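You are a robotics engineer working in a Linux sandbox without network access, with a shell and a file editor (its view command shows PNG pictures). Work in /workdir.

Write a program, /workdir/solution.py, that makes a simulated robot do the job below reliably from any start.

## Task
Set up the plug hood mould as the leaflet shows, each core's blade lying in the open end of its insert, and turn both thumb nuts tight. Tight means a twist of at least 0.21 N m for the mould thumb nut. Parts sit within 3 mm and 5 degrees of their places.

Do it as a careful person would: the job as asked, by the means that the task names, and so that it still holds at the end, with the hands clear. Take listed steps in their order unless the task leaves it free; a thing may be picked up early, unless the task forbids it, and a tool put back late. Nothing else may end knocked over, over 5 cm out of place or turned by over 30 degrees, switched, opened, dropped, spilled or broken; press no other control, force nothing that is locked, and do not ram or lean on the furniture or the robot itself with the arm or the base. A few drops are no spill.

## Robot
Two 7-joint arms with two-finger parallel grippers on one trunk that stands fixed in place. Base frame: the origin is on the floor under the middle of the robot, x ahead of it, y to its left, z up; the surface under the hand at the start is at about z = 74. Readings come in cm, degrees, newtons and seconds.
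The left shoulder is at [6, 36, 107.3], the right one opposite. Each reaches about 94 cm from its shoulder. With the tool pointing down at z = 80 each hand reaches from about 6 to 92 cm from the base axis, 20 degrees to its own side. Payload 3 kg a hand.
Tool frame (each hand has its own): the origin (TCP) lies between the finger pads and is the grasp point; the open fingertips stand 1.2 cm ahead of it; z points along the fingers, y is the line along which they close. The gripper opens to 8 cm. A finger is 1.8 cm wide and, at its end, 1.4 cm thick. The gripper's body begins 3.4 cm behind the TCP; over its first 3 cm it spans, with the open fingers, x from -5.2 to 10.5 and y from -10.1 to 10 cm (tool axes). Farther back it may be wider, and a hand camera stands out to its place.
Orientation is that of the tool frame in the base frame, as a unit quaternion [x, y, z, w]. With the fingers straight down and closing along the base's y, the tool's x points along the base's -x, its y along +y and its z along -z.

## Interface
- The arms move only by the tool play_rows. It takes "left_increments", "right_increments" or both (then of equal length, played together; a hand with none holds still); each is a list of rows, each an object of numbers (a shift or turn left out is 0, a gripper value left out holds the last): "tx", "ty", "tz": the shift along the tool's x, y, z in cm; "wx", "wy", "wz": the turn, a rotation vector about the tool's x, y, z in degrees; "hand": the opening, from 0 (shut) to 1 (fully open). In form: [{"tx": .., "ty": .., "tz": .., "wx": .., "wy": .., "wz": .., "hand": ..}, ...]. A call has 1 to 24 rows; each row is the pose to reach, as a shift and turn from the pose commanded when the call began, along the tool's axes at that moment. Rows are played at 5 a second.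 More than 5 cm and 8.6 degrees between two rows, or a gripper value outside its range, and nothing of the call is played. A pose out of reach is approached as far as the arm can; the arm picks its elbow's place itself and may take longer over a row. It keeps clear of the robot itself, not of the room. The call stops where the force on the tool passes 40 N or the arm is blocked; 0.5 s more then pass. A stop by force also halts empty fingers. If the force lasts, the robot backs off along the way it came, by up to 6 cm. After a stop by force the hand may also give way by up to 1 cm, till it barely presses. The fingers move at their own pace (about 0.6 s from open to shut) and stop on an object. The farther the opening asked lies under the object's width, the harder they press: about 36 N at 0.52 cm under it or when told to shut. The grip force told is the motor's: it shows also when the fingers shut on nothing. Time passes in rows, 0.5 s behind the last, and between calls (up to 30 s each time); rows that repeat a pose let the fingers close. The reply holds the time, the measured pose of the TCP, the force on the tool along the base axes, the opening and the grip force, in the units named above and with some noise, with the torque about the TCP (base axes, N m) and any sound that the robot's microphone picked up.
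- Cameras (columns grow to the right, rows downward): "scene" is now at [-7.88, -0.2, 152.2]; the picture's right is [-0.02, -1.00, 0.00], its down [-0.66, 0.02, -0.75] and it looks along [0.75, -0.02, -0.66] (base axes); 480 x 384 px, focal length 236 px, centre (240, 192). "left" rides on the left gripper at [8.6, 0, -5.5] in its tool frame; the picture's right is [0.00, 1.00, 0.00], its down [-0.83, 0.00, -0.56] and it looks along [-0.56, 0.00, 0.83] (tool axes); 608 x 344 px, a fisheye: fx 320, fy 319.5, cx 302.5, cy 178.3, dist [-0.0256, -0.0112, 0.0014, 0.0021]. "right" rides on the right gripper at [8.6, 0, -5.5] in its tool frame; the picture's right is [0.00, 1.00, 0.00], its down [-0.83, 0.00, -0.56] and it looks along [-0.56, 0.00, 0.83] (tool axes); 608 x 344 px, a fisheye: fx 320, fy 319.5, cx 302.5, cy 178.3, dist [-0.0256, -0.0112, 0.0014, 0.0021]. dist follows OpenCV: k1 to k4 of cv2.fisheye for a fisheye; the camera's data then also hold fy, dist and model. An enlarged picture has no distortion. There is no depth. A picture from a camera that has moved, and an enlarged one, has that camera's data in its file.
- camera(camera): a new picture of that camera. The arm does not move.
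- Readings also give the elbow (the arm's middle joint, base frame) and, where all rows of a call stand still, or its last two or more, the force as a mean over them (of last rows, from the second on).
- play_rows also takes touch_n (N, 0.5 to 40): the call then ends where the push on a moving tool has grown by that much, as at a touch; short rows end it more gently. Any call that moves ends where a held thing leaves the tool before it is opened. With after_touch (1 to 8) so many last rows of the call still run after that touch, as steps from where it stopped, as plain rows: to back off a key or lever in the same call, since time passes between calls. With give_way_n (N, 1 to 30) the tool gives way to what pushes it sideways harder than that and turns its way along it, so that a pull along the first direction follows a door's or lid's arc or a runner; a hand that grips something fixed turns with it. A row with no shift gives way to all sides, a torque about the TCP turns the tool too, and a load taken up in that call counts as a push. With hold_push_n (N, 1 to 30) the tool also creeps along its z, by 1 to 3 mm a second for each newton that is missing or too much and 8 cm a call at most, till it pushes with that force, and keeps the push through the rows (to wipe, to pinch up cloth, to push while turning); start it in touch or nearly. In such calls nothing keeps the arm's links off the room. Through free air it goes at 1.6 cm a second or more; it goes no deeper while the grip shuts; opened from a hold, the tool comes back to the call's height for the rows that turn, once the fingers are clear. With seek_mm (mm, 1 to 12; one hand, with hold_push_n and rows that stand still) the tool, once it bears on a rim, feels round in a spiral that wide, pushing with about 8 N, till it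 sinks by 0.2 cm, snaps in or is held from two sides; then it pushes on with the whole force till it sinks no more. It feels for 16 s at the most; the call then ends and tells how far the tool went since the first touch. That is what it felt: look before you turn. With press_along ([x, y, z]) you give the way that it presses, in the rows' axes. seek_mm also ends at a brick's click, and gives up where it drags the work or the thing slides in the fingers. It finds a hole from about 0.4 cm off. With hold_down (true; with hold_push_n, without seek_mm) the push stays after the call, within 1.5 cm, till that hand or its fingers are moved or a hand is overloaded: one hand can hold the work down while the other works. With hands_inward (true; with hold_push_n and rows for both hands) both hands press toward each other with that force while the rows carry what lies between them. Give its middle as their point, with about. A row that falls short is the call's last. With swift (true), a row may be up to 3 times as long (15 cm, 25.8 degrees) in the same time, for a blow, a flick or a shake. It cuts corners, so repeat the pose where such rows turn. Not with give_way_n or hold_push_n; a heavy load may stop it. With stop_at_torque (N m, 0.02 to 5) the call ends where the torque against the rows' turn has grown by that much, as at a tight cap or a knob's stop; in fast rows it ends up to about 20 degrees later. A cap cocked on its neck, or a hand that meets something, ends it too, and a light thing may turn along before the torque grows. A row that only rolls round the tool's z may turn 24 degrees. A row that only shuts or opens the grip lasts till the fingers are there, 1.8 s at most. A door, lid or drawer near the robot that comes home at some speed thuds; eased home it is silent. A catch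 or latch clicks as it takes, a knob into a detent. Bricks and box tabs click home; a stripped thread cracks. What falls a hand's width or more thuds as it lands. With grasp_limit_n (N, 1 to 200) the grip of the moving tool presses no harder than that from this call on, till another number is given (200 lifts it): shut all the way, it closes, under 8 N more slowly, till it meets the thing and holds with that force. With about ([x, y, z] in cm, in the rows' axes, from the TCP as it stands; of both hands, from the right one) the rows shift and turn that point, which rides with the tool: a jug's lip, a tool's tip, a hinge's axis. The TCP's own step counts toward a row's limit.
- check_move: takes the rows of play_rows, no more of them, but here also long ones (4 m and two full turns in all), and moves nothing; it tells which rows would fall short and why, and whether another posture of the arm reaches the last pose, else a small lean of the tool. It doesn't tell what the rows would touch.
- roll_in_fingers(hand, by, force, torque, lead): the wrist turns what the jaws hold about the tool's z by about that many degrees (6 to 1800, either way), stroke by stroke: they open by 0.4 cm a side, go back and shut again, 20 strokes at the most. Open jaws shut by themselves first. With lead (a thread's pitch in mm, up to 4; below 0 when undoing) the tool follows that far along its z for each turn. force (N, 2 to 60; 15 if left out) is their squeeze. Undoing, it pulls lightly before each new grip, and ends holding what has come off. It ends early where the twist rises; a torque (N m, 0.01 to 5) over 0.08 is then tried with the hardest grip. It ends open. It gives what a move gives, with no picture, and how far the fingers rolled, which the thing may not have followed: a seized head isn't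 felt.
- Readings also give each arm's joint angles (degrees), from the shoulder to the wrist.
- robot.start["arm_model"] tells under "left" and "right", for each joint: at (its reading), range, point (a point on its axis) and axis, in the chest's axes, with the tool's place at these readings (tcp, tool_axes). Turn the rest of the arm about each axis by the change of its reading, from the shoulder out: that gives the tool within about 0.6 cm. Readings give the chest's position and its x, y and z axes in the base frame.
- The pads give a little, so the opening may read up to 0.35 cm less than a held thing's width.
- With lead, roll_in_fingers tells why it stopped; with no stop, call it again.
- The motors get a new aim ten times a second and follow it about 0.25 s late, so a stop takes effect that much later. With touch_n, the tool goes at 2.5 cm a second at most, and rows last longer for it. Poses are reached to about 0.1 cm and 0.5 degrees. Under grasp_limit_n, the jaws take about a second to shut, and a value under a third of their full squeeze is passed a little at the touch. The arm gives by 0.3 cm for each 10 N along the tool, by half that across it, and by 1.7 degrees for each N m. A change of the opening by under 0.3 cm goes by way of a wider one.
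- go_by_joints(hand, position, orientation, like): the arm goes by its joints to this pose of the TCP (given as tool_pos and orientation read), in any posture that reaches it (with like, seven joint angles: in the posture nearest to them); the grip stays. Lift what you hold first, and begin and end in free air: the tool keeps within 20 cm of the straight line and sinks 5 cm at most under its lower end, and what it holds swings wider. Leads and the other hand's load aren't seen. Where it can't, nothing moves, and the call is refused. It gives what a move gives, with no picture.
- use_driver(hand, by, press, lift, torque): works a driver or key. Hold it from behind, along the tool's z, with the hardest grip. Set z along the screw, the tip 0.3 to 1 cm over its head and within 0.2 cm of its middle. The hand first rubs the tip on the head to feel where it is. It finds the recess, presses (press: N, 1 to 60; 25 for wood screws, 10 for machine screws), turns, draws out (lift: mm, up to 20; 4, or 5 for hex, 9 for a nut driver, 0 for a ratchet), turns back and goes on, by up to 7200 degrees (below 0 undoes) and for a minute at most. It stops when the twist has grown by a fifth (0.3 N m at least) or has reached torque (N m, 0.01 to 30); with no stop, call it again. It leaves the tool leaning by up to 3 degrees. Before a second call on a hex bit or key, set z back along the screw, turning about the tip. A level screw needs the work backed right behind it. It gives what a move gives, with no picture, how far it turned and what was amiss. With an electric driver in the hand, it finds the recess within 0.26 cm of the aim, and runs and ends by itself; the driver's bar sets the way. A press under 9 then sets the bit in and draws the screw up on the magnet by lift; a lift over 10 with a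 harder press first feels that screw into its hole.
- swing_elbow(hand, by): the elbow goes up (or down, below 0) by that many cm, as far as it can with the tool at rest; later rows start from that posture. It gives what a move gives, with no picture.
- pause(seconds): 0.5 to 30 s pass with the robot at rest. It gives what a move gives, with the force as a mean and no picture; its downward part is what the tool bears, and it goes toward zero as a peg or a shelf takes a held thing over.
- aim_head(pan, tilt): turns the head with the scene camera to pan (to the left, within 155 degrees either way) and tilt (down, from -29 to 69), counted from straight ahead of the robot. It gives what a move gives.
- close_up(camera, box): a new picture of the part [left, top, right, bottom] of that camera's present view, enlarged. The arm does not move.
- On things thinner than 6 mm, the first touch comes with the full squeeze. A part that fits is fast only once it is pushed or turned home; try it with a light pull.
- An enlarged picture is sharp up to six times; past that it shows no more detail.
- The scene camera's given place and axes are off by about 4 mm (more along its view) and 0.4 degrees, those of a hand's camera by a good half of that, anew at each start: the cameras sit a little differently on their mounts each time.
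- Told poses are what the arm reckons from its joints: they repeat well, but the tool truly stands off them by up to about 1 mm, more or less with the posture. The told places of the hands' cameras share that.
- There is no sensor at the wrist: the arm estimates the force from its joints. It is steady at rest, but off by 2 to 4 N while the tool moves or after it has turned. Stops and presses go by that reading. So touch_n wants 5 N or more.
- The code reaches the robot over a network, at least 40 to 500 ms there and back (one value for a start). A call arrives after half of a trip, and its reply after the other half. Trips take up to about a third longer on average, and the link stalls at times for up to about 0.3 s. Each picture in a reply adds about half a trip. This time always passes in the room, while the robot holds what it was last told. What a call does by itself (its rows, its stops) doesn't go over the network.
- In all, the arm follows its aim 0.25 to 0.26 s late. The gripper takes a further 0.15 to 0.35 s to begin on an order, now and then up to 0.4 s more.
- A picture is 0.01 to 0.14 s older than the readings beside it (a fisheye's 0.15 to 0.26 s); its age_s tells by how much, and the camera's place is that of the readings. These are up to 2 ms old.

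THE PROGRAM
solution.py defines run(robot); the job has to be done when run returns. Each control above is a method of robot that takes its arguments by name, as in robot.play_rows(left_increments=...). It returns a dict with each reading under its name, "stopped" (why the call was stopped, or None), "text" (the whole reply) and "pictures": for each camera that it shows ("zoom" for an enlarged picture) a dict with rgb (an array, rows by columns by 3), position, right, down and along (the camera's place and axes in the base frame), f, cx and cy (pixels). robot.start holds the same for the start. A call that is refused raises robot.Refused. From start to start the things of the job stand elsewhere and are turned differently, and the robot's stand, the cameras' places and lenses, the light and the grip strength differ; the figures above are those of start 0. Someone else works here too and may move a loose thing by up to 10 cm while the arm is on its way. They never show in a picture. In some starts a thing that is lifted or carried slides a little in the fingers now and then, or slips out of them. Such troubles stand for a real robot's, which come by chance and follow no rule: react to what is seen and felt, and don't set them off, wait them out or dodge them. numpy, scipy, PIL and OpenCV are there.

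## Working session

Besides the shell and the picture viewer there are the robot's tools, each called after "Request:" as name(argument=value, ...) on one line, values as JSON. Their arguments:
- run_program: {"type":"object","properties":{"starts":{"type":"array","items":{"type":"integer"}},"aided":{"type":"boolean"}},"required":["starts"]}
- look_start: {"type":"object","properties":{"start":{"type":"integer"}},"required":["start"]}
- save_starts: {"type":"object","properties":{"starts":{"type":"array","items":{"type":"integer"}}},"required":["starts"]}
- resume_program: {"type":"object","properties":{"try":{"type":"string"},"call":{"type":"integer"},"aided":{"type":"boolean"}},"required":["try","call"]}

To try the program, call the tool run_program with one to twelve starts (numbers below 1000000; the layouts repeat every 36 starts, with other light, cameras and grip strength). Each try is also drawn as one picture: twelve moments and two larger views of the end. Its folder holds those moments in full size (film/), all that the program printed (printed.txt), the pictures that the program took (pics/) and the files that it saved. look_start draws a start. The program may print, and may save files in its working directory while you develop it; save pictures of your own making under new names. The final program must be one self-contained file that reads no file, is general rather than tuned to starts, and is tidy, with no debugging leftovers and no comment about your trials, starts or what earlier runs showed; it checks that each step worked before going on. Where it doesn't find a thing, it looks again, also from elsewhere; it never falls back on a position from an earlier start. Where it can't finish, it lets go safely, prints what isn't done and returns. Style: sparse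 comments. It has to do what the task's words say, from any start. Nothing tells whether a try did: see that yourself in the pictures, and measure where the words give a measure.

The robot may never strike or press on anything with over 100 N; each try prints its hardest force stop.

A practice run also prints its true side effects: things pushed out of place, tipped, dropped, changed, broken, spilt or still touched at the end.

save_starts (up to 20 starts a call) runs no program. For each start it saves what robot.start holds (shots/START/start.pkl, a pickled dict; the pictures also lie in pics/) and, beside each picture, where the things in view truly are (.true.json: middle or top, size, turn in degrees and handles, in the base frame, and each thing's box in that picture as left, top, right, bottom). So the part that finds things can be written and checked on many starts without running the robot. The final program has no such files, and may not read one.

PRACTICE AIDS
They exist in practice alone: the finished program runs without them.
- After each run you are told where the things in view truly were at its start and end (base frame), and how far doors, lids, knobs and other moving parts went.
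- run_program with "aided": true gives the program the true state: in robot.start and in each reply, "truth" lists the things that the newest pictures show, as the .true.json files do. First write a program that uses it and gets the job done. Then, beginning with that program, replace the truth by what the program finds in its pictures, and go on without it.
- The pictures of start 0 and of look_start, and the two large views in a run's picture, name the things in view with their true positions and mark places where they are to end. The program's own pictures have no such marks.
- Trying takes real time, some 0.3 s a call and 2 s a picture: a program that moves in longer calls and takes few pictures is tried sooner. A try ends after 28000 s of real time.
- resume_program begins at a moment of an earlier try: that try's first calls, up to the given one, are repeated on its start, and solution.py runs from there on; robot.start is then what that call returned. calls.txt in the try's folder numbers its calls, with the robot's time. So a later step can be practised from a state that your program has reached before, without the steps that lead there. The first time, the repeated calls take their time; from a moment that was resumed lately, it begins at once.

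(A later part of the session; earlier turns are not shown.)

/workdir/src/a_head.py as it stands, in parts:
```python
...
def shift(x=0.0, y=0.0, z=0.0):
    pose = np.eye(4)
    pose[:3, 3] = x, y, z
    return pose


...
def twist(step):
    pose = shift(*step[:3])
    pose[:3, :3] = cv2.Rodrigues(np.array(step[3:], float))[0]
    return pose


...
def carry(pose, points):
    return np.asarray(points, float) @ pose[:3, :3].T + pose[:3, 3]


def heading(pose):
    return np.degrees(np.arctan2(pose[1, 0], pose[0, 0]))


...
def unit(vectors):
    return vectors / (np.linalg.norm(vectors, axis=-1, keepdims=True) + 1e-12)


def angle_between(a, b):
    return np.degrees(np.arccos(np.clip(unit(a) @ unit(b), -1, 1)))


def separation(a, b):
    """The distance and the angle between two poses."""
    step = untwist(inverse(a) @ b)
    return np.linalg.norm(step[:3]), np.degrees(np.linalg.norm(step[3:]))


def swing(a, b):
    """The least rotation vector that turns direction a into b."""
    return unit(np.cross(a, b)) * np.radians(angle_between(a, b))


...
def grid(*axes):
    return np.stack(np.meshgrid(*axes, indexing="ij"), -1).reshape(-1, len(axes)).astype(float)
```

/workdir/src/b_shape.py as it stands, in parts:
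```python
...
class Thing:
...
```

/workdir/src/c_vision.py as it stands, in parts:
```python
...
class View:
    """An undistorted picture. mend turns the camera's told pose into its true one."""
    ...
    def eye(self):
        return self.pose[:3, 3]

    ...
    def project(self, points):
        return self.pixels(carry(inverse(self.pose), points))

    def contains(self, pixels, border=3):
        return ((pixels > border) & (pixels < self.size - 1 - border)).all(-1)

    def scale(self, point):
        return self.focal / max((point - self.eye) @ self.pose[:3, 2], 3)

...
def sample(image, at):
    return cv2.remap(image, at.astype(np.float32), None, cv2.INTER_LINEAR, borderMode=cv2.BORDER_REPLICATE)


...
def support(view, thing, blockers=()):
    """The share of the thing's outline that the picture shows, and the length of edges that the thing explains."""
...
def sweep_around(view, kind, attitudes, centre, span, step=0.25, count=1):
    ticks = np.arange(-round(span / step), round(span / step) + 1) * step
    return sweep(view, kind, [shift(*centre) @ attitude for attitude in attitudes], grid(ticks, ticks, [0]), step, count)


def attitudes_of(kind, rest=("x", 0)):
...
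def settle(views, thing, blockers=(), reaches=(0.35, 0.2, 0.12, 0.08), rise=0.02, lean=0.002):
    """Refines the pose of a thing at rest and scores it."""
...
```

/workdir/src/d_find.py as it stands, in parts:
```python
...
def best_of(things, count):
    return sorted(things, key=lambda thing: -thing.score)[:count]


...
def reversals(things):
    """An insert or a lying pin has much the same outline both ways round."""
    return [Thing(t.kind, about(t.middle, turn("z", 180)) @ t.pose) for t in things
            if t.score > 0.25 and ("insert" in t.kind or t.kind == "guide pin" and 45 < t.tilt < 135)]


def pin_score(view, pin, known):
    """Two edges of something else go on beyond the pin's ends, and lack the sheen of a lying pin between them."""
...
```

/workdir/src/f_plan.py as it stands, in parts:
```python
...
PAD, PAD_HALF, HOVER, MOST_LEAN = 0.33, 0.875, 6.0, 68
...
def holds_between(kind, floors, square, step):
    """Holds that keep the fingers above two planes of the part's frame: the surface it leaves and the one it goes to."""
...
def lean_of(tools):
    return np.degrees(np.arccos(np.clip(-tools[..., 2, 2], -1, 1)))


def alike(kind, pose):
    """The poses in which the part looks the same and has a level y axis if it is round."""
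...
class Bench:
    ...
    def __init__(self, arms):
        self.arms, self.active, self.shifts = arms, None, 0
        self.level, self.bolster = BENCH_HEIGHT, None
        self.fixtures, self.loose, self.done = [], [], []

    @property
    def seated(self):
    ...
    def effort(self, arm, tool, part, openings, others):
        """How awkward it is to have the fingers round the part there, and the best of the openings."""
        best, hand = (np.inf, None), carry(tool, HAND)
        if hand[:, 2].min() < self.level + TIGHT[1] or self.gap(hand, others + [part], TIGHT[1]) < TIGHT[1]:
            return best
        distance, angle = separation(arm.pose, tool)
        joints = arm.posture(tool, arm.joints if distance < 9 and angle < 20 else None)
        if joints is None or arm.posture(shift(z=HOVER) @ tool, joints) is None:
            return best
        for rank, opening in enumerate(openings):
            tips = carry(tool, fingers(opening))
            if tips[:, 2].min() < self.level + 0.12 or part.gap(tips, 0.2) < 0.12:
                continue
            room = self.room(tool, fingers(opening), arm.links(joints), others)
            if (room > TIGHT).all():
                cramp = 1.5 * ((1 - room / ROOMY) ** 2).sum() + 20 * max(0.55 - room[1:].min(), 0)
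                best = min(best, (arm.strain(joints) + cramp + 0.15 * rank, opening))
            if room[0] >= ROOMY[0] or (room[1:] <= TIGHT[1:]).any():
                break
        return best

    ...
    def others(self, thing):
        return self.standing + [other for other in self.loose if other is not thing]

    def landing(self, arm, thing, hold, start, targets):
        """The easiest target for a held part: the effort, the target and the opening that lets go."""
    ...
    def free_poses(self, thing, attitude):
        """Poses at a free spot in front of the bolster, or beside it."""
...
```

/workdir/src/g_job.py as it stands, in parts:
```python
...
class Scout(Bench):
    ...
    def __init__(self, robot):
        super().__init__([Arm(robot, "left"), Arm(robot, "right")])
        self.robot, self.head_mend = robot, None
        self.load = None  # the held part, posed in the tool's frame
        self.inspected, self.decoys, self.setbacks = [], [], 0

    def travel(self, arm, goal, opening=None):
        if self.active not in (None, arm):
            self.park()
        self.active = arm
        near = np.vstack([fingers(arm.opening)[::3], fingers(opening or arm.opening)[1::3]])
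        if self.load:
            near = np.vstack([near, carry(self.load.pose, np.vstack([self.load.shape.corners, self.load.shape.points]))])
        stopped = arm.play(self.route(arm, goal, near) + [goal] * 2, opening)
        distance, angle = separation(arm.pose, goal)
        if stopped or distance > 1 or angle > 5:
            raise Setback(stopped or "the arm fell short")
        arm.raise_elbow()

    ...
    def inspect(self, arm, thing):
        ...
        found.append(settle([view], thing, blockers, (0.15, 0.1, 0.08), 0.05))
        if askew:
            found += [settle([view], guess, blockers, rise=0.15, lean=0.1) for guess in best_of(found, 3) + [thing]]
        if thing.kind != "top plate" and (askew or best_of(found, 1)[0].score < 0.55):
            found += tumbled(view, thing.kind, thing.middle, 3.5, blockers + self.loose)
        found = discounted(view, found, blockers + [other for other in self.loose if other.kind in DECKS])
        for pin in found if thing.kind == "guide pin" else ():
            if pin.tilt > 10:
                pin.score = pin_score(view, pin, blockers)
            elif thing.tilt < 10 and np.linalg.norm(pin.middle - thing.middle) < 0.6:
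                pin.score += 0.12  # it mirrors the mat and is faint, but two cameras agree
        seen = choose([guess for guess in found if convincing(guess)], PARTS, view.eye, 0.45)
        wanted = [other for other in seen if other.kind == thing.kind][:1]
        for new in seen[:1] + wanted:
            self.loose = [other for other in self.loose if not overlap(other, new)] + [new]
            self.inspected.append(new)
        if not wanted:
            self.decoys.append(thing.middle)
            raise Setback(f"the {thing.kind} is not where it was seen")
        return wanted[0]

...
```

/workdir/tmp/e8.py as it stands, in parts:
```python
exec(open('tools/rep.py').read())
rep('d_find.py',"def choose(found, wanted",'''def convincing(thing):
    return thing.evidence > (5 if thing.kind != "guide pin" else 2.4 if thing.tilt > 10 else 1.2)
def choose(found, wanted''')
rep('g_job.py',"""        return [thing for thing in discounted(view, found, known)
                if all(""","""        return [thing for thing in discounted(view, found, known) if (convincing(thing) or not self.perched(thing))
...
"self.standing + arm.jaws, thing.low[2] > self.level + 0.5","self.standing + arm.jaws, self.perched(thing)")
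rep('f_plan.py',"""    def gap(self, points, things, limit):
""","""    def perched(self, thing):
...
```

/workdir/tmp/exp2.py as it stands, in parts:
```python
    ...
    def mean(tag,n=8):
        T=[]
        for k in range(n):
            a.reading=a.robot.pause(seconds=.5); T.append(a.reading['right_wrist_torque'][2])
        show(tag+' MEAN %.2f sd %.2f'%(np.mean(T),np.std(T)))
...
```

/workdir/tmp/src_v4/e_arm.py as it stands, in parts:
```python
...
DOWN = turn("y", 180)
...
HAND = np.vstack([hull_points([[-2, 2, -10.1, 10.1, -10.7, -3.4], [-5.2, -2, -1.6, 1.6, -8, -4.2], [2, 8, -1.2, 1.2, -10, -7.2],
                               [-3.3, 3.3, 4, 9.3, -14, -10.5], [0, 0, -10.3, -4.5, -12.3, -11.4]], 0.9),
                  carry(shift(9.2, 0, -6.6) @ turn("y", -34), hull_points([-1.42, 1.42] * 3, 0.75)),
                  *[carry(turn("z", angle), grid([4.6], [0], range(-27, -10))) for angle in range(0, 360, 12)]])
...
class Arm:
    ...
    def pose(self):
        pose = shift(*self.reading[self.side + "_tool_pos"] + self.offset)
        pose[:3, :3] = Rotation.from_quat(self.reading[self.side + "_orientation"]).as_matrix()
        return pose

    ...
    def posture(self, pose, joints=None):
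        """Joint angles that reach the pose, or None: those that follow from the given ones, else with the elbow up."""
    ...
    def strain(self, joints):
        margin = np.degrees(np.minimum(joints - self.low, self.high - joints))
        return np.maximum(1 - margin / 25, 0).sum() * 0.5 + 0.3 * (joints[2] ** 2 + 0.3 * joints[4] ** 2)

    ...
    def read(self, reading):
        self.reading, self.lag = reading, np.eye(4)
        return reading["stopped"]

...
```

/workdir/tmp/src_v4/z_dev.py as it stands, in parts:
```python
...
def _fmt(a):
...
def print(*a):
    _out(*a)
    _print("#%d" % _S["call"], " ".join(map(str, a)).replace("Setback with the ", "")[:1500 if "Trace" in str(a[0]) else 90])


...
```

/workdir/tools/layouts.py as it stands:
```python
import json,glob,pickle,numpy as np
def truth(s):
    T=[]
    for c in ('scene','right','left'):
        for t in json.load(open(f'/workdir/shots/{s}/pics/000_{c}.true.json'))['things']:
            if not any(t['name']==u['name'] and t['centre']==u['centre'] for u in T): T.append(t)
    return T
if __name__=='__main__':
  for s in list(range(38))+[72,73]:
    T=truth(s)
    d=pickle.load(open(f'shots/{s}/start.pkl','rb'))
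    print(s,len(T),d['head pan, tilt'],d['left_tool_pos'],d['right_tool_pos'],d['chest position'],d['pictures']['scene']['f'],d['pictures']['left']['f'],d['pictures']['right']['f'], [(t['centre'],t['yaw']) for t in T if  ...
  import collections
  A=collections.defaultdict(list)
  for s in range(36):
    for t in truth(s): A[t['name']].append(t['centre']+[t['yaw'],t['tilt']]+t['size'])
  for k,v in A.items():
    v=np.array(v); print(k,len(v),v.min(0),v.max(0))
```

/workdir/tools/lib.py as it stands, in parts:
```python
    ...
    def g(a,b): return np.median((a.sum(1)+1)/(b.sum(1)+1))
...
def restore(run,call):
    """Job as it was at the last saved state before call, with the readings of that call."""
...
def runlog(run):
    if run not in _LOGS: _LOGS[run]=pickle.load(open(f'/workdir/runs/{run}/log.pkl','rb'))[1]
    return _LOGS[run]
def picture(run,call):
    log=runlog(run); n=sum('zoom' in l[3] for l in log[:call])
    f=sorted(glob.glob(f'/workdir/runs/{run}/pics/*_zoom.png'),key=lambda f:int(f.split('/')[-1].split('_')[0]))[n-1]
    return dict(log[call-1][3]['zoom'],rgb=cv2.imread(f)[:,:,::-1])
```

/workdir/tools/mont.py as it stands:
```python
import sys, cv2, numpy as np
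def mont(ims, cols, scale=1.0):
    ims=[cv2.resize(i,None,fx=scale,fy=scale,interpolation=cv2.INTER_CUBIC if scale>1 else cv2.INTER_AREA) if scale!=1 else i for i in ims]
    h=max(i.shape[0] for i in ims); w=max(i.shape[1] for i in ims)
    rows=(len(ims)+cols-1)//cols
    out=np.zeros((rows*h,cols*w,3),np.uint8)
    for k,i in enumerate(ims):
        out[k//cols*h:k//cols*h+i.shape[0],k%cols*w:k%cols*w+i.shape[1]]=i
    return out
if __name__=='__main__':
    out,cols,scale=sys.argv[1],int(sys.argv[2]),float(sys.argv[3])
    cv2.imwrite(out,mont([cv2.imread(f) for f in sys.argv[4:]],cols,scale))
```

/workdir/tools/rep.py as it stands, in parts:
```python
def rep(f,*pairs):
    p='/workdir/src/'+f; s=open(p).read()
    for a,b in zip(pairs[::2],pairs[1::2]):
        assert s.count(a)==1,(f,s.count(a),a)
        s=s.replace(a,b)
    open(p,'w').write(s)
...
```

View /workdir/tmp/m.png

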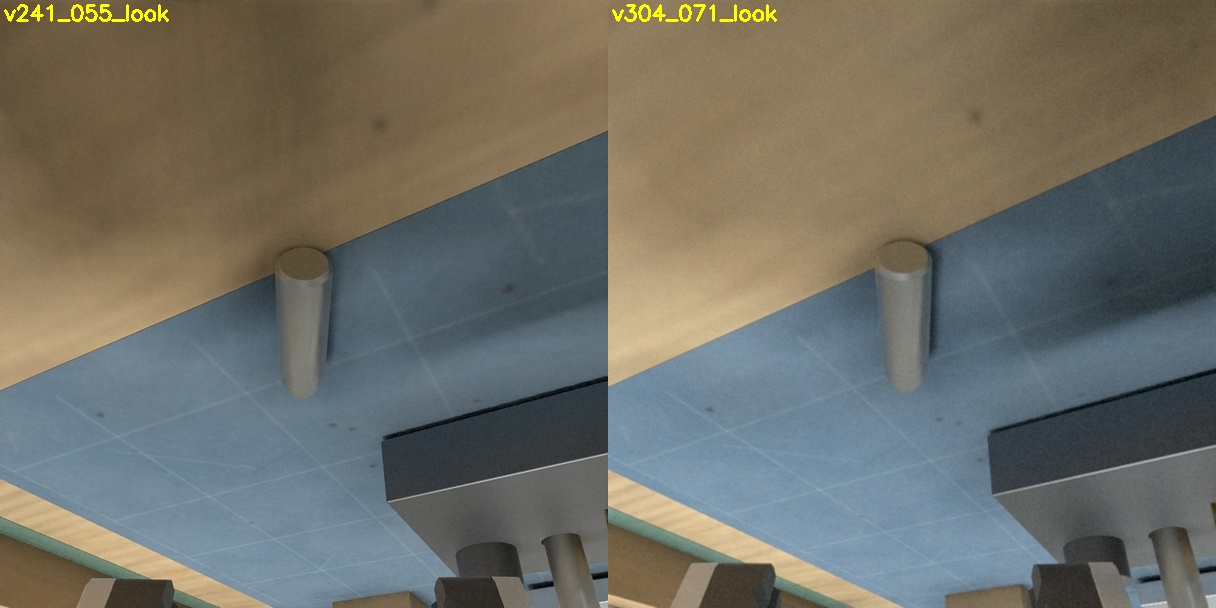

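```bash
cd /workdir && cat > tmp/t6.py <<'E'
exec(open('/workdir/tools/lib.py').read())
j=restore('022_start169',271)
th=[t for t in j.loose if t.kind=='guide pin'][0]
print(j.bolster.pose[:3,3],[_fmt(t) for t in j.loose])
attitude=np.eye(4); tilting=swing(attitude[2, :3], alike(th.kind, th.pose)[0][2, :3])
for short in(0,7.5):
    att=attitude @ twist(np.r_[0, 0, 0, -np.radians(short) * unit(tilting)])
    targets=j.free_poses(th,att); print(short,len(targets),targets[0][:3,3])
    starts=np.array(alike(th.kind,th.pose))
    floors = np.array([starts[0][2] - (0, 0, 0, th.low[2]), targets[0][2] - (0, 0, 0, j.level)])
    H=holds_between(th.kind,floors,False,7.5)
    for h in H:
        if abs(h.slant[1,2])>0: continue
        pick=starts[0]@h.pose; ends=np.array(targets)@h.pose
        out=[]
        for arm in j.arms:
            e=j.effort(arm,pick,th,h.width+np.array([2.2,1.4,.8]),j.others(th))[0]
            l=j.landing(arm,th,h,pick,targets)[0]
            nreach=sum(arm.posture(x) is not None for x in ends)
            out.append('%s e%.1f l%.1f n%d'%(arm.side,e,l,nreach))
        print('lean %.0f %.0f yaw %.0f hc %.1f'%(lean_of(pick),lean_of(ends[0]),heading(pick@DOWN),h.cost),'handlow %.1f %.1f'%(carry(pick,HAND)[:,2].min()-j.level,carry(ends[0],HAND)[:,2].min()-j.level),out)
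E
OMP_NUM_THREADS=1 python3 tmp/t6.py
```

```text
[63.02 -1.07 74.04] ['top plate[74.41 -2.65 74.84] h-6 t0 s0.84 e0.0', 'sprue bush[ 69.07 -20.97  75.27] h0 t0 s0.72 e0.0', 'thumb nut[82.99  5.01 74.83] h0 t0 s0.65 e0.0', 'thumb nut[ 86.6  -27.3   74.83] h0 t0 s0.50 e0.0', 'guide pin[45.03  2.98 74.65] h22 t90 s0.00 e0.0']
0 24 [45.02 -1.02 74.04]
lean 67 22 yaw 22 hc 2.0 handlow -6.2 5.6 ['left einf l0.2 n22', 'right einf l0.2 n22']
lean 67 22 yaw 22 hc 2.1 handlow -6.2 5.7 ['left einf l0.2 n22', 'right einf l0.2 n22']
lean 67 22 yaw 22 hc 1.9 handlow -6.2 5.0 ['left einf l0.2 n22', 'right einf l0.2 n22']
lean 60 30 yaw 22 hc 2.0 handlow -4.6 4.6 ['left einf l0.2 n22', 'right einf l0.2 n22']
lean 60 30 yaw 22 hc 2.0 handlow -4.6 4.1 ['left einf l0.2 n22', 'right einf l0.2 n21']
lean 52 38 yaw 22 hc 2.0 handlow -3.2 3.6 ['left einf l0.2 n20', 'right einf l0.2 n20']
lean 52 38 yaw 22 hc 1.9 handlow -3.2 3.2 ['left einf l0.2 n20', 'right einf l0.2 n20']
lean 45 45 yaw 22 hc 2.0 handlow -1.9 2.6 ['left einf l0.2 n20', 'right einf l0.2 n21']
lean 45 45 yaw 22 hc 1.9 handlow -1.9 2.3 ['left einf l0.2 n20', 'right einf l0.2 n21']
lean 37 52 yaw 22 hc 2.0 handlow -0.5 1.6 ['left einf l0.2 n20', 'right einf l0.2 n21']
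lean 37 52 yaw 22 hc 1.9 handlow -0.5 1.4 ['left einf l0.3 n20', 'right einf l0.3 n21']
lean 30 60 yaw 22 hc 2.0 handlow 0.9 0.6 ['left einf l0.9 n21', 'right e1.4 l0.9 n21']
lean 22 68 yaw 22 hc 1.9 handlow 2.2 -0.4 ['left einf linf n20', 'right e0.3 linf n21']
lean 22 68 yaw 22 hc 1.9 handlow 2.2 -0.3 ['left einf linf n20', 'right e0.3 linf n21']
lean 22 68 yaw -158 hc 1.9 handlow 3.5 -4.8 ['left e0.1 linf n12', 'right e0.3 linf n14']
lean 22 68 yaw -158 hc 1.9 handlow 3.5 -4.7 ['left e0.1 linf n12', 'right e0.3 linf n14']
lean 30 60 yaw -158 hc 2.0 handlow 2.7 -3.2 ['left e0.2 linf n14', 'right e0.8 linf n15']
lean 37 52 yaw -158 hc 2.0 handlow 1.8 -1.6 ['left e0.2 linf n15', 'right e0.6 linf n15']
lean 37 52 yaw -158 hc 1.9 handlow 1.8 -1.8 ['left e0.2 linf n15', 'right e0.6 linf n15']
lean 45 45 yaw -158 hc 2.0 handlow 0.9 -0.2 ['left e0.6 linf n15', 'right e1.2 linf n15']
lean 45 45 yaw -158 hc 1.9 handlow 0.9 -0.5 ['left e0.6 linf n15', 'right e1.2 linf n15']
lean 52 38 yaw -158 hc 2.0 handlow 0.0 1.3 ['left einf l0.4 n13', 'right einf l0.4 n14']
lean 52 38 yaw -158 hc 1.9 handlow 0.0 0.9 ['left einf l0.7 n13', 'right einf l0.7 n14']
lean 60 30 yaw -158 hc 2.0 handlow -0.8 2.8 ['left einf l0.2 n16', 'right einf l0.2 n15']
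lean 60 30 yaw -158 hc 2.0 handlow -0.8 2.3 ['left einf l0.2 n16', 'right einf l0.2 n15']
lean 67 23 yaw -158 hc 2.0 handlow -1.8 4.3 ['left einf l0.2 n18', 'right einf l0.2 n18']
lean 67 23 yaw -158 hc 2.1 handlow -1.8 4.4 ['left einf l0.2 n18', 'right einf l0.2 n18']
lean 67 23 yaw -158 hc 1.9 handlow -1.8 3.7 ['left einf l0.2 n18', 'right einf l0.2 n18']
7.5 24 [45.29 -1.02 74.12]
lean 67 15 yaw 22 hc 2.0 handlow -6.2 6.6 ['left einf l0.1 n22', 'right einf l0.1 n22']
lean 67 15 yaw 22 hc 2.1 handlow -6.2 6.7 ['left einf l0.1 n22', 'right einf l0.1 n22']
lean 67 15 yaw 22 hc 1.9 handlow -6.2 6.0 ['left einf l0.1 n22', 'right einf l0.1 n22']
lean 60 23 yaw 22 hc 2.0 handlow -4.6 5.6 ['left einf l0.1 n22', 'right einf l0.1 n22']
lean 60 23 yaw 22 hc 2.0 handlow -4.6 5.2 ['left einf l0.1 n22', 'right einf l0.1 n22']
lean 52 30 yaw 22 hc 2.0 handlow -3.2 4.7 ['left einf l0.2 n22', 'right einf l0.1 n22']
lean 52 30 yaw 22 hc 1.9 handlow -3.2 4.3 ['left einf l0.2 n22', 'right einf l0.1 n21']
lean 45 38 yaw 22 hc 2.0 handlow -1.9 3.7 ['left einf l0.2 n20', 'right einf l0.1 n20']
lean 45 38 yaw 22 hc 1.9 handlow -1.9 3.4 ['left einf l0.2 n20', 'right einf l0.1 n20']
lean 37 45 yaw 22 hc 2.0 handlow -0.5 2.7 ['left einf l0.2 n20', 'right einf l0.1 n21']
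lean 37 45 yaw 22 hc 1.9 handlow -0.5 2.5 ['left einf l0.2 n20', 'right einf l0.1 n21']
lean 30 53 yaw 22 hc 2.0 handlow 0.9 1.6 ['left einf l0.2 n20', 'right e1.4 l0.2 n21']
lean 22 60 yaw 22 hc 1.9 handlow 2.2 0.6 ['left einf l0.9 n21', 'right e0.3 l0.9 n21']
lean 22 60 yaw 22 hc 1.9 handlow 2.2 0.7 ['left einf l0.8 n21', 'right e0.3 l0.8 n21']
lean 22 60 yaw -158 hc 1.9 handlow 3.5 -3.2 ['left e0.1 linf n14', 'right e0.3 linf n15']
lean 22 60 yaw -158 hc 1.9 handlow 3.5 -3.1 ['left e0.1 linf n14', 'right e0.3 linf n15']
lean 30 53 yaw -158 hc 2.0 handlow 2.7 -1.6 ['left e0.2 linf n15', 'right e0.8 linf n15']
lean 37 45 yaw -158 hc 2.0 handlow 1.8 -0.1 ['left e0.2 linf n15', 'right e0.6 linf n15']
lean 37 45 yaw -158 hc 1.9 handlow 1.8 -0.3 ['left e0.2 linf n15', 'right e0.6 linf n15']
lean 45 38 yaw -158 hc 2.0 handlow 0.9 1.4 ['left e0.6 l0.4 n13', 'right e1.2 l0.4 n14']
lean 45 38 yaw -158 hc 1.9 handlow 0.9 1.1 ['left e0.6 l0.5 n13', 'right e1.2 l0.5 n14']
lean 52 30 yaw -158 hc 2.0 handlow 0.0 2.9 ['left einf l0.2 n16', 'right einf l0.2 n16']
lean 52 30 yaw -158 hc 1.9 handlow 0.0 2.5 ['left einf l0.2 n16', 'right einf l0.2 n15']
lean 60 23 yaw -158 hc 2.0 handlow -0.8 4.4 ['left einf l0.2 n18', 'right einf l0.1 n18']
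lean 60 23 yaw -158 hc 2.0 handlow -0.8 3.9 ['left einf l0.2 n18', 'right einf l0.1 n18']
lean 67 15 yaw -158 hc 2.0 handlow -1.8 5.9 ['left einf l0.1 n20', 'right einf l0.1 n20']
lean 67 15 yaw -158 hc 2.1 handlow -1.8 5.9 ['left einf l0.1 n20', 'right einf l0.1 n20']
lean 67 15 yaw -158 hc 1.9 handlow -1.8 5.3 ['left einf l0.1 n20', 'right einf l0.1 n20']
```

```bash
cd /workdir && cat tmp/insp.py tmp/insp_sum.py; cat tmp/fp.py tmp/fp_sum.py; cat tools/rep.py
```

```text
# replays every inspect offline
exec(open('tools/lib.py').read())
import re
out=[]
for run in [r[5:] for p in sys.argv[2].split(',') for r in sorted(glob.glob('runs/%s*'%p))][int(sys.argv[1])::2]:
    for l in open(f'runs/{run}/trace.txt'):
        m=re.match(r'#(\d+) (?:!! )?inspect (\w+) ([a-z ]+)\[(.*?)\] h(\S+) t(\S+) ',l)
        if not m: continue
        c=int(m[1]); kind=m[3]
        old='none' if '!!' in l else 'wrong' if 'WRONG' in l.split('->')[1] else 'ok'
        if old=='ok' and 'WRONG' not in l and kind!='guide pin' and float(m[6])<10 and c%4: continue
        j=restore(run,c-1); arm=j.arms[m[2]=='right']; p=picture(run,c); _S['truth']=j.log[c-1][2].get('truth')
        arm.look=lambda *a: View(dict(p,position=p['position']+arm.offset),arm.mend)
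        mid=np.array(m[4].split(),float); thing=min(j.loose,key=lambda t:np.linalg.norm(t.middle-mid)+9*(t.kind!=kind))
        if np.linalg.norm(thing.middle-mid)>.3:
            if np.linalg.norm(thing.middle-mid)<5: j.loose.remove(thing)
            thing=Thing(kind,shift(*mid)@turn('z',float(m[5]))@turn('y',float(m[6]))@shift(*-SHAPES[kind].middle)); j.loose.append(thing)
        t0=time.time()
        try: r=j.inspect(arm,thing); txt=_fmt(r); new='wrong' if 'WRONG' in txt else 'ok'
        except Setback: new,txt,r='none','',None
        near=min([np.linalg.norm(mid-t['centre']) for t in _S['truth'] or [] if NAMES.get(t['name'])==kind],default=99)
        out.append((run,c,kind,old,new,r.score if r else 0,near,time.time()-t0,txt))
pickle.dump(out,open('tmp/insp%s.pkl'%sys.argv[1],'wb'))
import pickle,numpy as np,collections
O=sum((pickle.load(open('/workdir/tmp/insp%d.pkl'%i,'rb')) for i in(0,1)),[])
print(collections.Counter(o[3:5] for o in O),'max t',max(o[7] for o in O))
print({k:np.percentile([o[5] for o in O if o[2]==k and o[4]=='ok'],[0,10]).round(2).tolist() for k in {o[2] for o in O}})
for o in O:
    if o[4]=='wrong' or o[4]=='none' and o[6]<3 or o[4]=='ok' and o[3]!='ok': print(o[0][4:],o[1],o[3],'->',o[4],'near %.1f'%o[6],o[8] or o[2])
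exec(open('tools/lib.py').read())
import re
out=[]
runs=[r[5:] for p in ('019','020','021') for r in sorted(glob.glob('runs/%s_*'%p))]
for n,run in list(enumerate(runs))[int(sys.argv[1])::2]:
    L=open(f'runs/{run}/trace.txt').read().split('\n')
    for i,l in enumerate(L):
        m=re.match(r'#(\d+) (seat|look) \[?([a-z ]+)\[',l)
        if not m or m[2]=='look' and 'inspect' in L[i+1][:20] or m[2]=='seat' and n%6>1: continue
        c=int(m[1]); j=restore(run,c if m[2]=='seat' else c-1); side=j.log[c-1][1]['camera']
        if side=='scene': continue
        arm=j.arms[side=='right']; p=picture(run,c); _S['truth']=j.log[c-1][2].get('truth')
        if m[2]=='seat' and not os.path.exists(f'runs/{run}/state_{c:03d}.pkl'): continue
        view=View(dict(p,position=p['position']+arm.offset),arm.mend); kind=j.due.kind
        ray=view.pose[:3,:3]@np.r_[(view.size/2-view.centre)/view.focal,1]; spot=view.eye+ray*(j.level-view.eye[2])/ray[2]
        T=[t for t in _S['truth'] if t['name'] in NAMES]
        j.loose=[t for t in j.loose if any(np.linalg.norm(t.middle-u['centre'])<1 for u in T) and (m[2]=='seat' or t.kind!=kind)]
        known=j.standing+j.loose+arm.jaws; t0=time.time()
        G=choose(j.guesses(view,kind,RESTS[kind],spot,(12,12),known,True),PARTS,view.eye,.3)
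        out.append((run,c,m[2],kind,[(g.score,g.evidence,_fmt(g),j.bolster.gap(g.middle[None],9)) for g in G],time.time()-t0))
pickle.dump(out,open('tmp/fp%s.pkl'%sys.argv[1],'wb'))
import pickle,numpy as np,collections
O=sum((pickle.load(open('/workdir/tmp/fp%d.pkl'%i,'rb')) for i in(0,1)),[])
print(collections.Counter(o[2] for o in O),'t',np.percentile([o[5] for o in O],[50,100]).round(1))
for o in sorted(O,key=lambda o:o[2:4]):
    for g in o[4]:
        true='{' in g[2] and 'WRONG' not in g[2]
        if g[0]>.44 or true: print(o[0][9:],o[1],o[2],'TRUE' if true else 'false',g[2].split('{')[0],'gap %.1f'%g[3])
def rep(f,*pairs):
    p='/workdir/src/'+f; s=open(p).read()
    for a,b in zip(pairs[::2],pairs[1::2]):
        assert s.count(a)==1,(f,s.count(a),a)
        s=s.replace(a,b)
    open(p,'w').write(s)
def span(f,a,b,new):
    p='/workdir/src/'+f; s=open(p).read(); i=s.index(a); j=s.index(b,i+1) if b else len(s)
    open(p,'w').write(s[:i]+new+s[j:])
```

```bash
cd /workdir && cat > tmp/t8.py <<'E'
exec(open('tools/lib.py').read())
for run in [r[5:] for p in ('018','019','020','021','022') for r in sorted(glob.glob('runs/%s_*'%p))]:
    log=runlog(run); n=0; seen=[]
    for c,l in enumerate(log,1):
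        if 'zoom' not in l[3] or c<30: continue
        for t in l[2].get('truth',[]):
            if t['name']=='guide pin' and 80<t['tilt']<100 and t['centre'][2]<75:
                p=l[3]['zoom']; key=np.r_[p['position'],t['centre']]
                if any(np.abs(key-k).max()<.5 for k in seen): continue
                try: j=restore(run,c)
                except Exception as e: continue
                cam=l[1]['camera']; p=picture(run,c)
                if cam=='scene': view=View(p,j.head_mend); known=j.standing
                else:
                    arm=j.arms[cam=='right']; view=View(dict(p,position=p['position']+arm.offset),arm.mend); known=j.standing+arm.jaws
                mid=np.array(t['centre'])
                if not view.contains(view.project(mid),20): continue
                seen.append(key)
                G=[settle([view],g,known) for g in sweep_around(view,'guide pin',attitudes_of('guide pin',('y',90)),np.r_[mid[:2],j.level],.3,.1,3)]
                G+= [settle([view],g,known) for g in reversals(G)]
                G=[g for g in G if np.linalg.norm(g.middle-mid)<.6]
                if not G: print(run,c,cam,'none'); continue
                pin=best_of(G,1)[0]
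                echo=max(support(view, Thing(pin.kind, pin.pose @ shift(z=z)), known)[0] for z in (-3, 3))
                axes = unit(np.cross(pin.pose[:3, 2], pin.middle - view.eye)), pin.pose[:3, 2]
                patch = view.project(pin.middle + grid(np.linspace(-0.33, 0.33, 7), np.linspace(-1.2, 1.2, 9)) @ axes)
                sh=np.median(sample(view.tone, patch.reshape(7, 9, 2)).mean(2), axis=1)
                print(run,c,cam[0],mid,'raw %.2f ev %.1f echo %.2f sheen %.2f ang %.0f scale %.0f -> %.2f'%(pin.score,pin.evidence,echo,np.ptp(sh),90-abs(90-angle_between(pin.pose[:3,2],pin.middle-view.eye)),view.scale(mid),pin_score(view,pin,known)))
E
grep -n "RESTS" src/b_shape.py | head -3; OMP_NUM_THREADS=1 timeout 560 python3 tmp/t8.py
```

```text
190:INSERT_RESTS = [("x", 0), ("x", 90), ("x", -90), ("x", 180), ("y", 90), ("y", -90)]
191:CORE_RESTS = [("x", 0), ("y", 26), ("x", 90), ("x", -90), ("y", -90), ("y", 180), ("y", 165)]
192:RESTS = {"brass insert": INSERT_RESTS, "copper insert": INSERT_RESTS, "wide core": CORE_RESTS, "slim core": CORE_RESTS,
018_start25 46 s [66.8 19.5 74.6] raw 0.46 ev 2.3 echo 0.11 sheen 3.66 ang 46 scale 10 -> 0.48
018_start25 63 r [66.8 19.5 74.6] raw 0.00 ev 0.0 echo 0.00 sheen 4.96 ang 43 scale 13 -> 0.10
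018_start25 73 l [66.8 19.5 74.6] raw 0.60 ev 3.8 echo 0.14 sheen 1.44 ang 48 scale 43 -> 0.58
018_start25 90 l [66.8 19.5 74.6] raw 0.52 ev 3.4 echo 0.18 sheen 8.96 ang 85 scale 40 -> 0.49
018_start25 226 l [66.8 19.5 74.6] raw 0.76 ev 6.2 echo 0.21 sheen 8.15 ang 74 scale 44 -> 0.71
018_start25 230 l [66.8 19.5 74.6] raw 0.44 ev 2.0 echo 0.16 sheen 1.13 ang 32 scale 46 -> 0.36
018_start25 249 l [66.8 19.5 74.6] raw 0.76 ev 5.6 echo 0.17 sheen 8.21 ang 85 scale 41 -> 0.74
018_start25 268 l [66.8 19.5 74.6] raw 0.49 ev 2.4 echo 0.15 sheen 1.42 ang 33 scale 48 -> 0.46
018_start25 270 l [66.8 19.5 74.6] raw 0.64 ev 4.5 echo 0.17 sheen 1.97 ang 56 scale 53 -> 0.62
018_start25 288 s [45.   2.9 74.6] raw 0.56 ev 3.7 echo 0.17 sheen 4.37 ang 58 scale 11 -> 0.54
018_start29 176 s [77.9 23.2 74.6] raw 0.55 ev 3.8 echo 0.23 sheen 7.87 ang 88 scale 9 -> 0.49
018_start29 195 l [77.9 23.2 74.6] raw 0.00 ev 0.0 echo 0.05 sheen 0.14 ang 83 scale 14 -> 0.04
018_start29 218 l [77.9 23.2 74.6] raw 0.60 ev 4.0 echo 0.21 sheen 6.83 ang 57 scale 53 -> 0.55
018_start29 220 l [77.9 23.2 74.6] raw 0.67 ev 4.1 echo 0.20 sheen 1.47 ang 34 scale 48 -> 0.62
019_start61 30 l [66.8 19.5 74.6] raw 0.39 ev 2.4 echo 0.10 sheen 6.84 ang 67 scale 14 -> 0.42
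019_start61 44 r [66.8 19.5 74.6] raw 0.00 ev 0.0 echo 0.00 sheen 5.11 ang 72 scale 13 -> 0.10
019_start61 54 l [66.8 19.5 74.6] raw 0.61 ev 4.0 echo 0.18 sheen 1.47 ang 47 scale 39 -> 0.57
019_start61 71 l [66.8 19.5 74.6] raw 0.70 ev 5.5 echo 0.24 sheen 6.57 ang 81 scale 36 -> 0.63
019_start61 197 s [66.8 19.5 74.6] raw 0.50 ev 2.9 echo 0.20 sheen 3.07 ang 45 scale 10 -> 0.46
019_start61 267 l [66.8 19.5 74.6] raw 0.69 ev 5.6 echo 0.16 sheen 7.12 ang 81 scale 19 -> 0.68
019_start61 277 l [66.8 19.5 74.6] raw 0.58 ev 2.1 echo 0.18 sheen 1.22 ang 59 scale 15 -> 0.49
019_start61 279 l [66.8 19.5 74.6] raw 0.79 ev 5.4 echo 0.18 sheen 1.62 ang 39 scale 45 -> 0.76
021_start137 179 s [77.9 23.3 74.6] raw 0.52 ev 3.4 echo 0.19 sheen 8.04 ang 88 scale 9 -> 0.49
021_start137 187 l [77.9 23.3 74.6] raw 0.64 ev 3.8 echo 0.23 sheen 1.37 ang 35 scale 42 -> 0.54
021_start138 224 s [79.5 -6.8 74.6] raw 0.66 ev 4.8 echo 0.15 sheen 4.97 ang 81 scale 9 -> 0.66
021_start138 232 r [79.5 -6.8 74.6] raw 0.65 ev 4.2 echo 0.16 sheen 0.91 ang 40 scale 43 -> 0.47
021_start138 235 r [79.5 -6.8 74.6] raw 0.64 ev 4.7 echo 0.13 sheen 2.06 ang 73 scale 45 -> 0.65
021_start138 253 l [45.  -2.9 74.6] raw 0.73 ev 4.7 echo 0.23 sheen 2.27 ang 35 scale 43 -> 0.67
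022_start169 39 s [66.8 19.5 74.6] raw 0.40 ev 1.8 echo 0.10 sheen 3.28 ang 46 scale 10 -> 0.42
022_start169 56 r [66.8 19.5 74.6] raw 0.00 ev 0.0 echo 0.00 sheen 3.14 ang 80 scale 13 -> 0.10
022_start169 67 l [66.8 19.5 74.6] raw 0.59 ev 4.0 echo 0.21 sheen 1.25 ang 52 scale 39 -> 0.48
022_start169 84 l [66.8 19.5 74.6] raw 0.68 ev 5.3 echo 0.24 sheen 5.74 ang 81 scale 36 -> 0.62
022_start169 200 l [66.8 19.5 74.6] raw 0.63 ev 4.0 echo 0.21 sheen 5.06 ang 53 scale 37 -> 0.58
022_start169 225 r [66.8 19.5 74.6] raw 0.00 ev 0.0 echo 0.00 sheen 0.03 ang 87 scale 8 -> 0.06
022_start169 255 l [66.8 19.5 74.6] raw 0.58 ev 2.1 echo 0.13 sheen 1.27 ang 61 scale 14 -> 0.53
022_start169 257 l [66.8 19.5 74.6] raw 0.75 ev 5.0 echo 0.18 sheen 1.79 ang 39 scale 44 -> 0.73
022_start169 259 l [66.8 19.5 74.6] raw 0.64 ev 4.8 echo 0.22 sheen 4.80 ang 72 scale 45 -> 0.59
022_start169 277 s [45.1  3.1 74.6] raw 0.59 ev 3.9 echo 0.14 sheen 4.03 ang 57 scale 12 -> 0.59
022_start179 219 s [ 57.5 -18.1  74.6] raw 0.58 ev 3.9 echo 0.16 sheen 1.42 ang 50 scale 11 -> 0.55
022_start179 241 r [ 57.5 -18.1  74.6] raw 0.58 ev 3.6 echo 0.16 sheen 0.87 ang 43 scale 42 -> 0.41
022_start179 255 r [ 57.5 -18.1  74.6] raw 0.36 ev 1.7 echo 0.09 sheen 8.07 ang 83 scale 15 -> 0.40
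022_start179 257 r [ 57.5 -18.1  74.6] raw 0.39 ev 2.0 echo 0.08 sheen 8.55 ang 83 scale 16 -> 0.44
022_start179 259 r [ 57.5 -18.1  74.6] raw 0.20 ev -0.1 echo 0.08 sheen 1.91 ang 61 scale 14 -> 0.24
022_start179 270 r [ 57.5 -18.1  74.6] raw 0.55 ev 4.2 echo 0.12 sheen 7.11 ang 65 scale 16 -> 0.57
022_start179 274 r [ 57.5 -18.1  74.6] raw 0.25 ev 0.2 echo 0.08 sheen 1.45 ang 74 scale 14 -> 0.28
022_start179 984 l [ 57.5 -18.1  74.6] raw 0.67 ev 4.9 echo 0.18 sheen 7.45 ang 68 scale 44 -> 0.64
```

```bash
cd /workdir && cp -r src tmp/src_v5 && cat > tmp/e.py <<'E'
exec(open('/workdir/tools/rep.py').read())
rep('d_find.py','''    axes = unit(np.cross(pin.pose[:3, 2], pin.middle - view.eye)), pin.pose[:3, 2]
    patch = view.project(pin.middle + grid(np.linspace(-0.33, 0.33, 7), np.linspace(-1.2, 1.2, 9)) @ axes)
    sheen = np.ptp(np.median(sample(view.tone, patch.reshape(7, 9, 2)).mean(2), axis=1))
''','''    across = np.cross(pin.pose[:3, 2], unit(pin.middle - view.eye))
    patch = view.project(pin.middle + grid(np.linspace(-0.33, 0.33, 7), np.linspace(-1.2, 1.2, 9)) @ (unit(across), pin.pose[:3, 2]))
    sheen = np.ptp(np.median(sample(view.tone, patch.reshape(7, 9, 2)).mean(2), axis=1)) / max(np.linalg.norm(across), 0.65)
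''')
rep('g_job.py','''                pin.score = pin_score(view, pin, blockers)
            elif thing.tilt < 10 and np.linalg.norm(pin.middle - thing.middle) < 0.6:
                pin.score += 0.12  # it mirrors the mat and is faint, but two cameras agree
''','''                pin.score = pin_score(view, pin, blockers)
            if (np.linalg.norm(pin.middle - thing.middle) < 0.6 and abs(pin.tilt - thing.tilt) < 10
                    and abs(pin.pose[:3, 2] @ thing.pose[:3, 2]) > 0.98):
                pin.score += 0.12  # it mirrors the mat and is faint, but two views agree
''','''        self.active = arm
        near =''','''        self.active, self.bound_for = arm, goal
        near =''','''        self.robot, self.head_mend = robot, None
''','''        self.robot, self.head_mend, self.bound_for = robot, None, None
''')
rep('f_plan.py','''        joints = arm.posture(tool, arm.joints if distance < 9 and angle < 20 else None)
        if joints is None or arm.posture(shift(z=HOVER) @ tool, joints) is None:
            return best
''','''        seed = arm.joints if distance < 9 and angle < 20 else None
        joints = arm.posture(tool, seed)
        if joints is None or arm.posture(shift(z=HOVER) @ tool, seed) is None:
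            return best
        failures = sum(who is arm and np.less(separation(where, tool), (8, 12)).all() for who, where in self.mishaps)
''','''(arm.strain(joints) + cramp + 0.15 * rank, opening))''','''(arm.strain(joints) + cramp + 0.15 * rank + 2 * max(failures - 1, 0), opening))''',
'''        self.fixtures, self.loose, self.done = [], [], []
''','''        self.fixtures, self.loose, self.done = [], [], []
        self.mishaps = []  # for each setback with the present part: the arm at work and the pose it was bound for
''')
E
python3 tmp/e.py; grep -n "setbacks" src/*.py; cat src/z_dev.py | sed -n 60,162p
```

```text
src/g_job.py:18:        self.inspected, self.decoys, self.setbacks = [], [], 0
src/g_job.py:57:        self.robot.aim_head(pan=(0, 12, -12)[self.setbacks % 3], tilt=46)
src/h_run.py:196:        self.setbacks, self.shifts, self.decoys = 0, 0, []
src/h_run.py:227:        if missing and not self.nut and (self.setbacks % 2 or not guesses):
src/h_run.py:231:                if not guesses or self.setbacks % 9 == 0:
src/h_run.py:236:        while len(self.done) < len(SEATS) and self.setbacks < MOST_SETBACKS:
src/h_run.py:250:                self.setbacks, troubled = self.setbacks + 1, True
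def _trace(cls, name):
    f = getattr(cls, name)

    def g(self, *a, **k):
        t0 = time.process_time()
        try:
            r = f(self, *a, **k)
        except Setback as e:
            note("!!", name, *a, "SETBACK:", e)
            raise
        note(name, *a, "->", r, "(%.1fs)" % (time.process_time() - t0))
        return r
    setattr(cls, name, g)


for _n in "plan inspect calibrate_hand search set_down draw_near tighten recover".split():
    if hasattr(Job, _n):
        _trace(Job, _n)
_install = Job.install


def _install_saved(self, seat):
    pickle.dump(dict(mend=[a.mend for a in self.arms], offset=[a.offset for a in self.arms], head=self.head_mend, level=self.level, bolster=self.bolster.pose,
                     fixtures=[(t.kind, t.pose) for t in self.fixtures], loose=[(t.kind, t.pose, t.score) for t in self.loose],
                     done=len(self.done), active=self.active and self.active.side), open("state_%03d.pkl" % _S["call"], "wb"))
    note("=====", seat)
    return _install(self, seat)


Job.install = _install_saved
_choose = choose
_look = Arm.look


def _look_kept(self, *a, **k):
    _S["view"] = _look(self, *a, **k)
    return _S["view"]


Arm.look = _look_kept


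def choose(found, wanted, eye, *a, **k):
    r = _choose(found, wanted, eye, *a, **k)
    if "view" in _S and np.allclose(eye, _S["view"].eye):
        note("look", sorted(found, key=lambda t: -t.evidence * t.score)[:3], view=_S["view"], things=r[:1])
    else:
        note("found", r)
    return r


class _Spy:
    def __init__(self, robot):
        self._r, self.start, self.Refused = robot, robot.start, robot.Refused

    def __getattr__(self, name):
        def call(**k):
            _S["call"] += 1
            r = getattr(self._r, name)(**k)
            if r.get("truth"):
                _S["truth"] = r["truth"] + (_S.get("truth", []) if k.get("camera") == "scene" and _S["log"][-1][1].get("camera") == "scene" else [])
            _S["log"].append((name, k, {a: b for a, b in r.items() if a != "pictures"},
                              {c: {a: b for a, b in p.items() if a != "rgb"} for c, p in (r.get("pictures") or {}).items()}))
            side = k.get("hand") or next((s for s in ("left", "right") if s + "_increments" in k), None)
            if side and side + "_tool_pos" in r:
                rows = k.get(side + "_increments", [{}])
                _out("   .%d %s %s n%d %s t%.0f" % (_S["call"], name[:4], side[0], len(rows), {a: b for a, b in k.items() if "incr" not in a and a != "hand"} or "", r["time_s"]),
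                      r[side + "_tool_pos"], "F", r[side + "_contact_force"], "w", r[side + "_gripper_width"], r[side + "_gripper_force"],
                      "q", np.round(r[side + "_joint angles"]).astype(int).tolist(), r["stopped"] or "", flush=True)
            return r
        return call


_run = run


def print(*a):
    _out(*a)
    _print("#%d" % _S["call"], " ".join(map(str, a)).replace("Setback with the ", "")[:1500 if "Trace" in str(a[0]) else 90])


def run(robot):
    spy = _Spy(robot)
    if RESUME:
        st = pickle.loads(RESUME)
        spy.start = st["start"]

        def begin(self):
            _S["job"] = self
            for a, m, o in zip(self.arms, st["mend"], st.get("offset", np.zeros((2, 3)))):
                a.mend, a.reading, a.offset = m, robot.start, o
            self.head_mend, self.level, self.bolster = st["head"], st["level"], Thing("bolster", st["bolster"])
            self.fixtures, self.loose = [Thing(*t) for t in st["fixtures"]], [Thing(*t) for t in st["loose"]]
            self.done, self.active = SEATS[:st["done"]], next((a for a in self.arms if a.side == st["active"]), None)
        Job.begin = begin
        _S["call"] = RESUME_CALL
    t0 = time.time()
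    try:
        _run(spy)
    except Exception:
        print(traceback.format_exc())
    print("END calls", _S["call"], "cpu %.0f real %.0f" % (time.process_time(), time.time() - t0))
    pickle.dump((spy.start, _S["log"]), open("log.pkl", "wb"))
```

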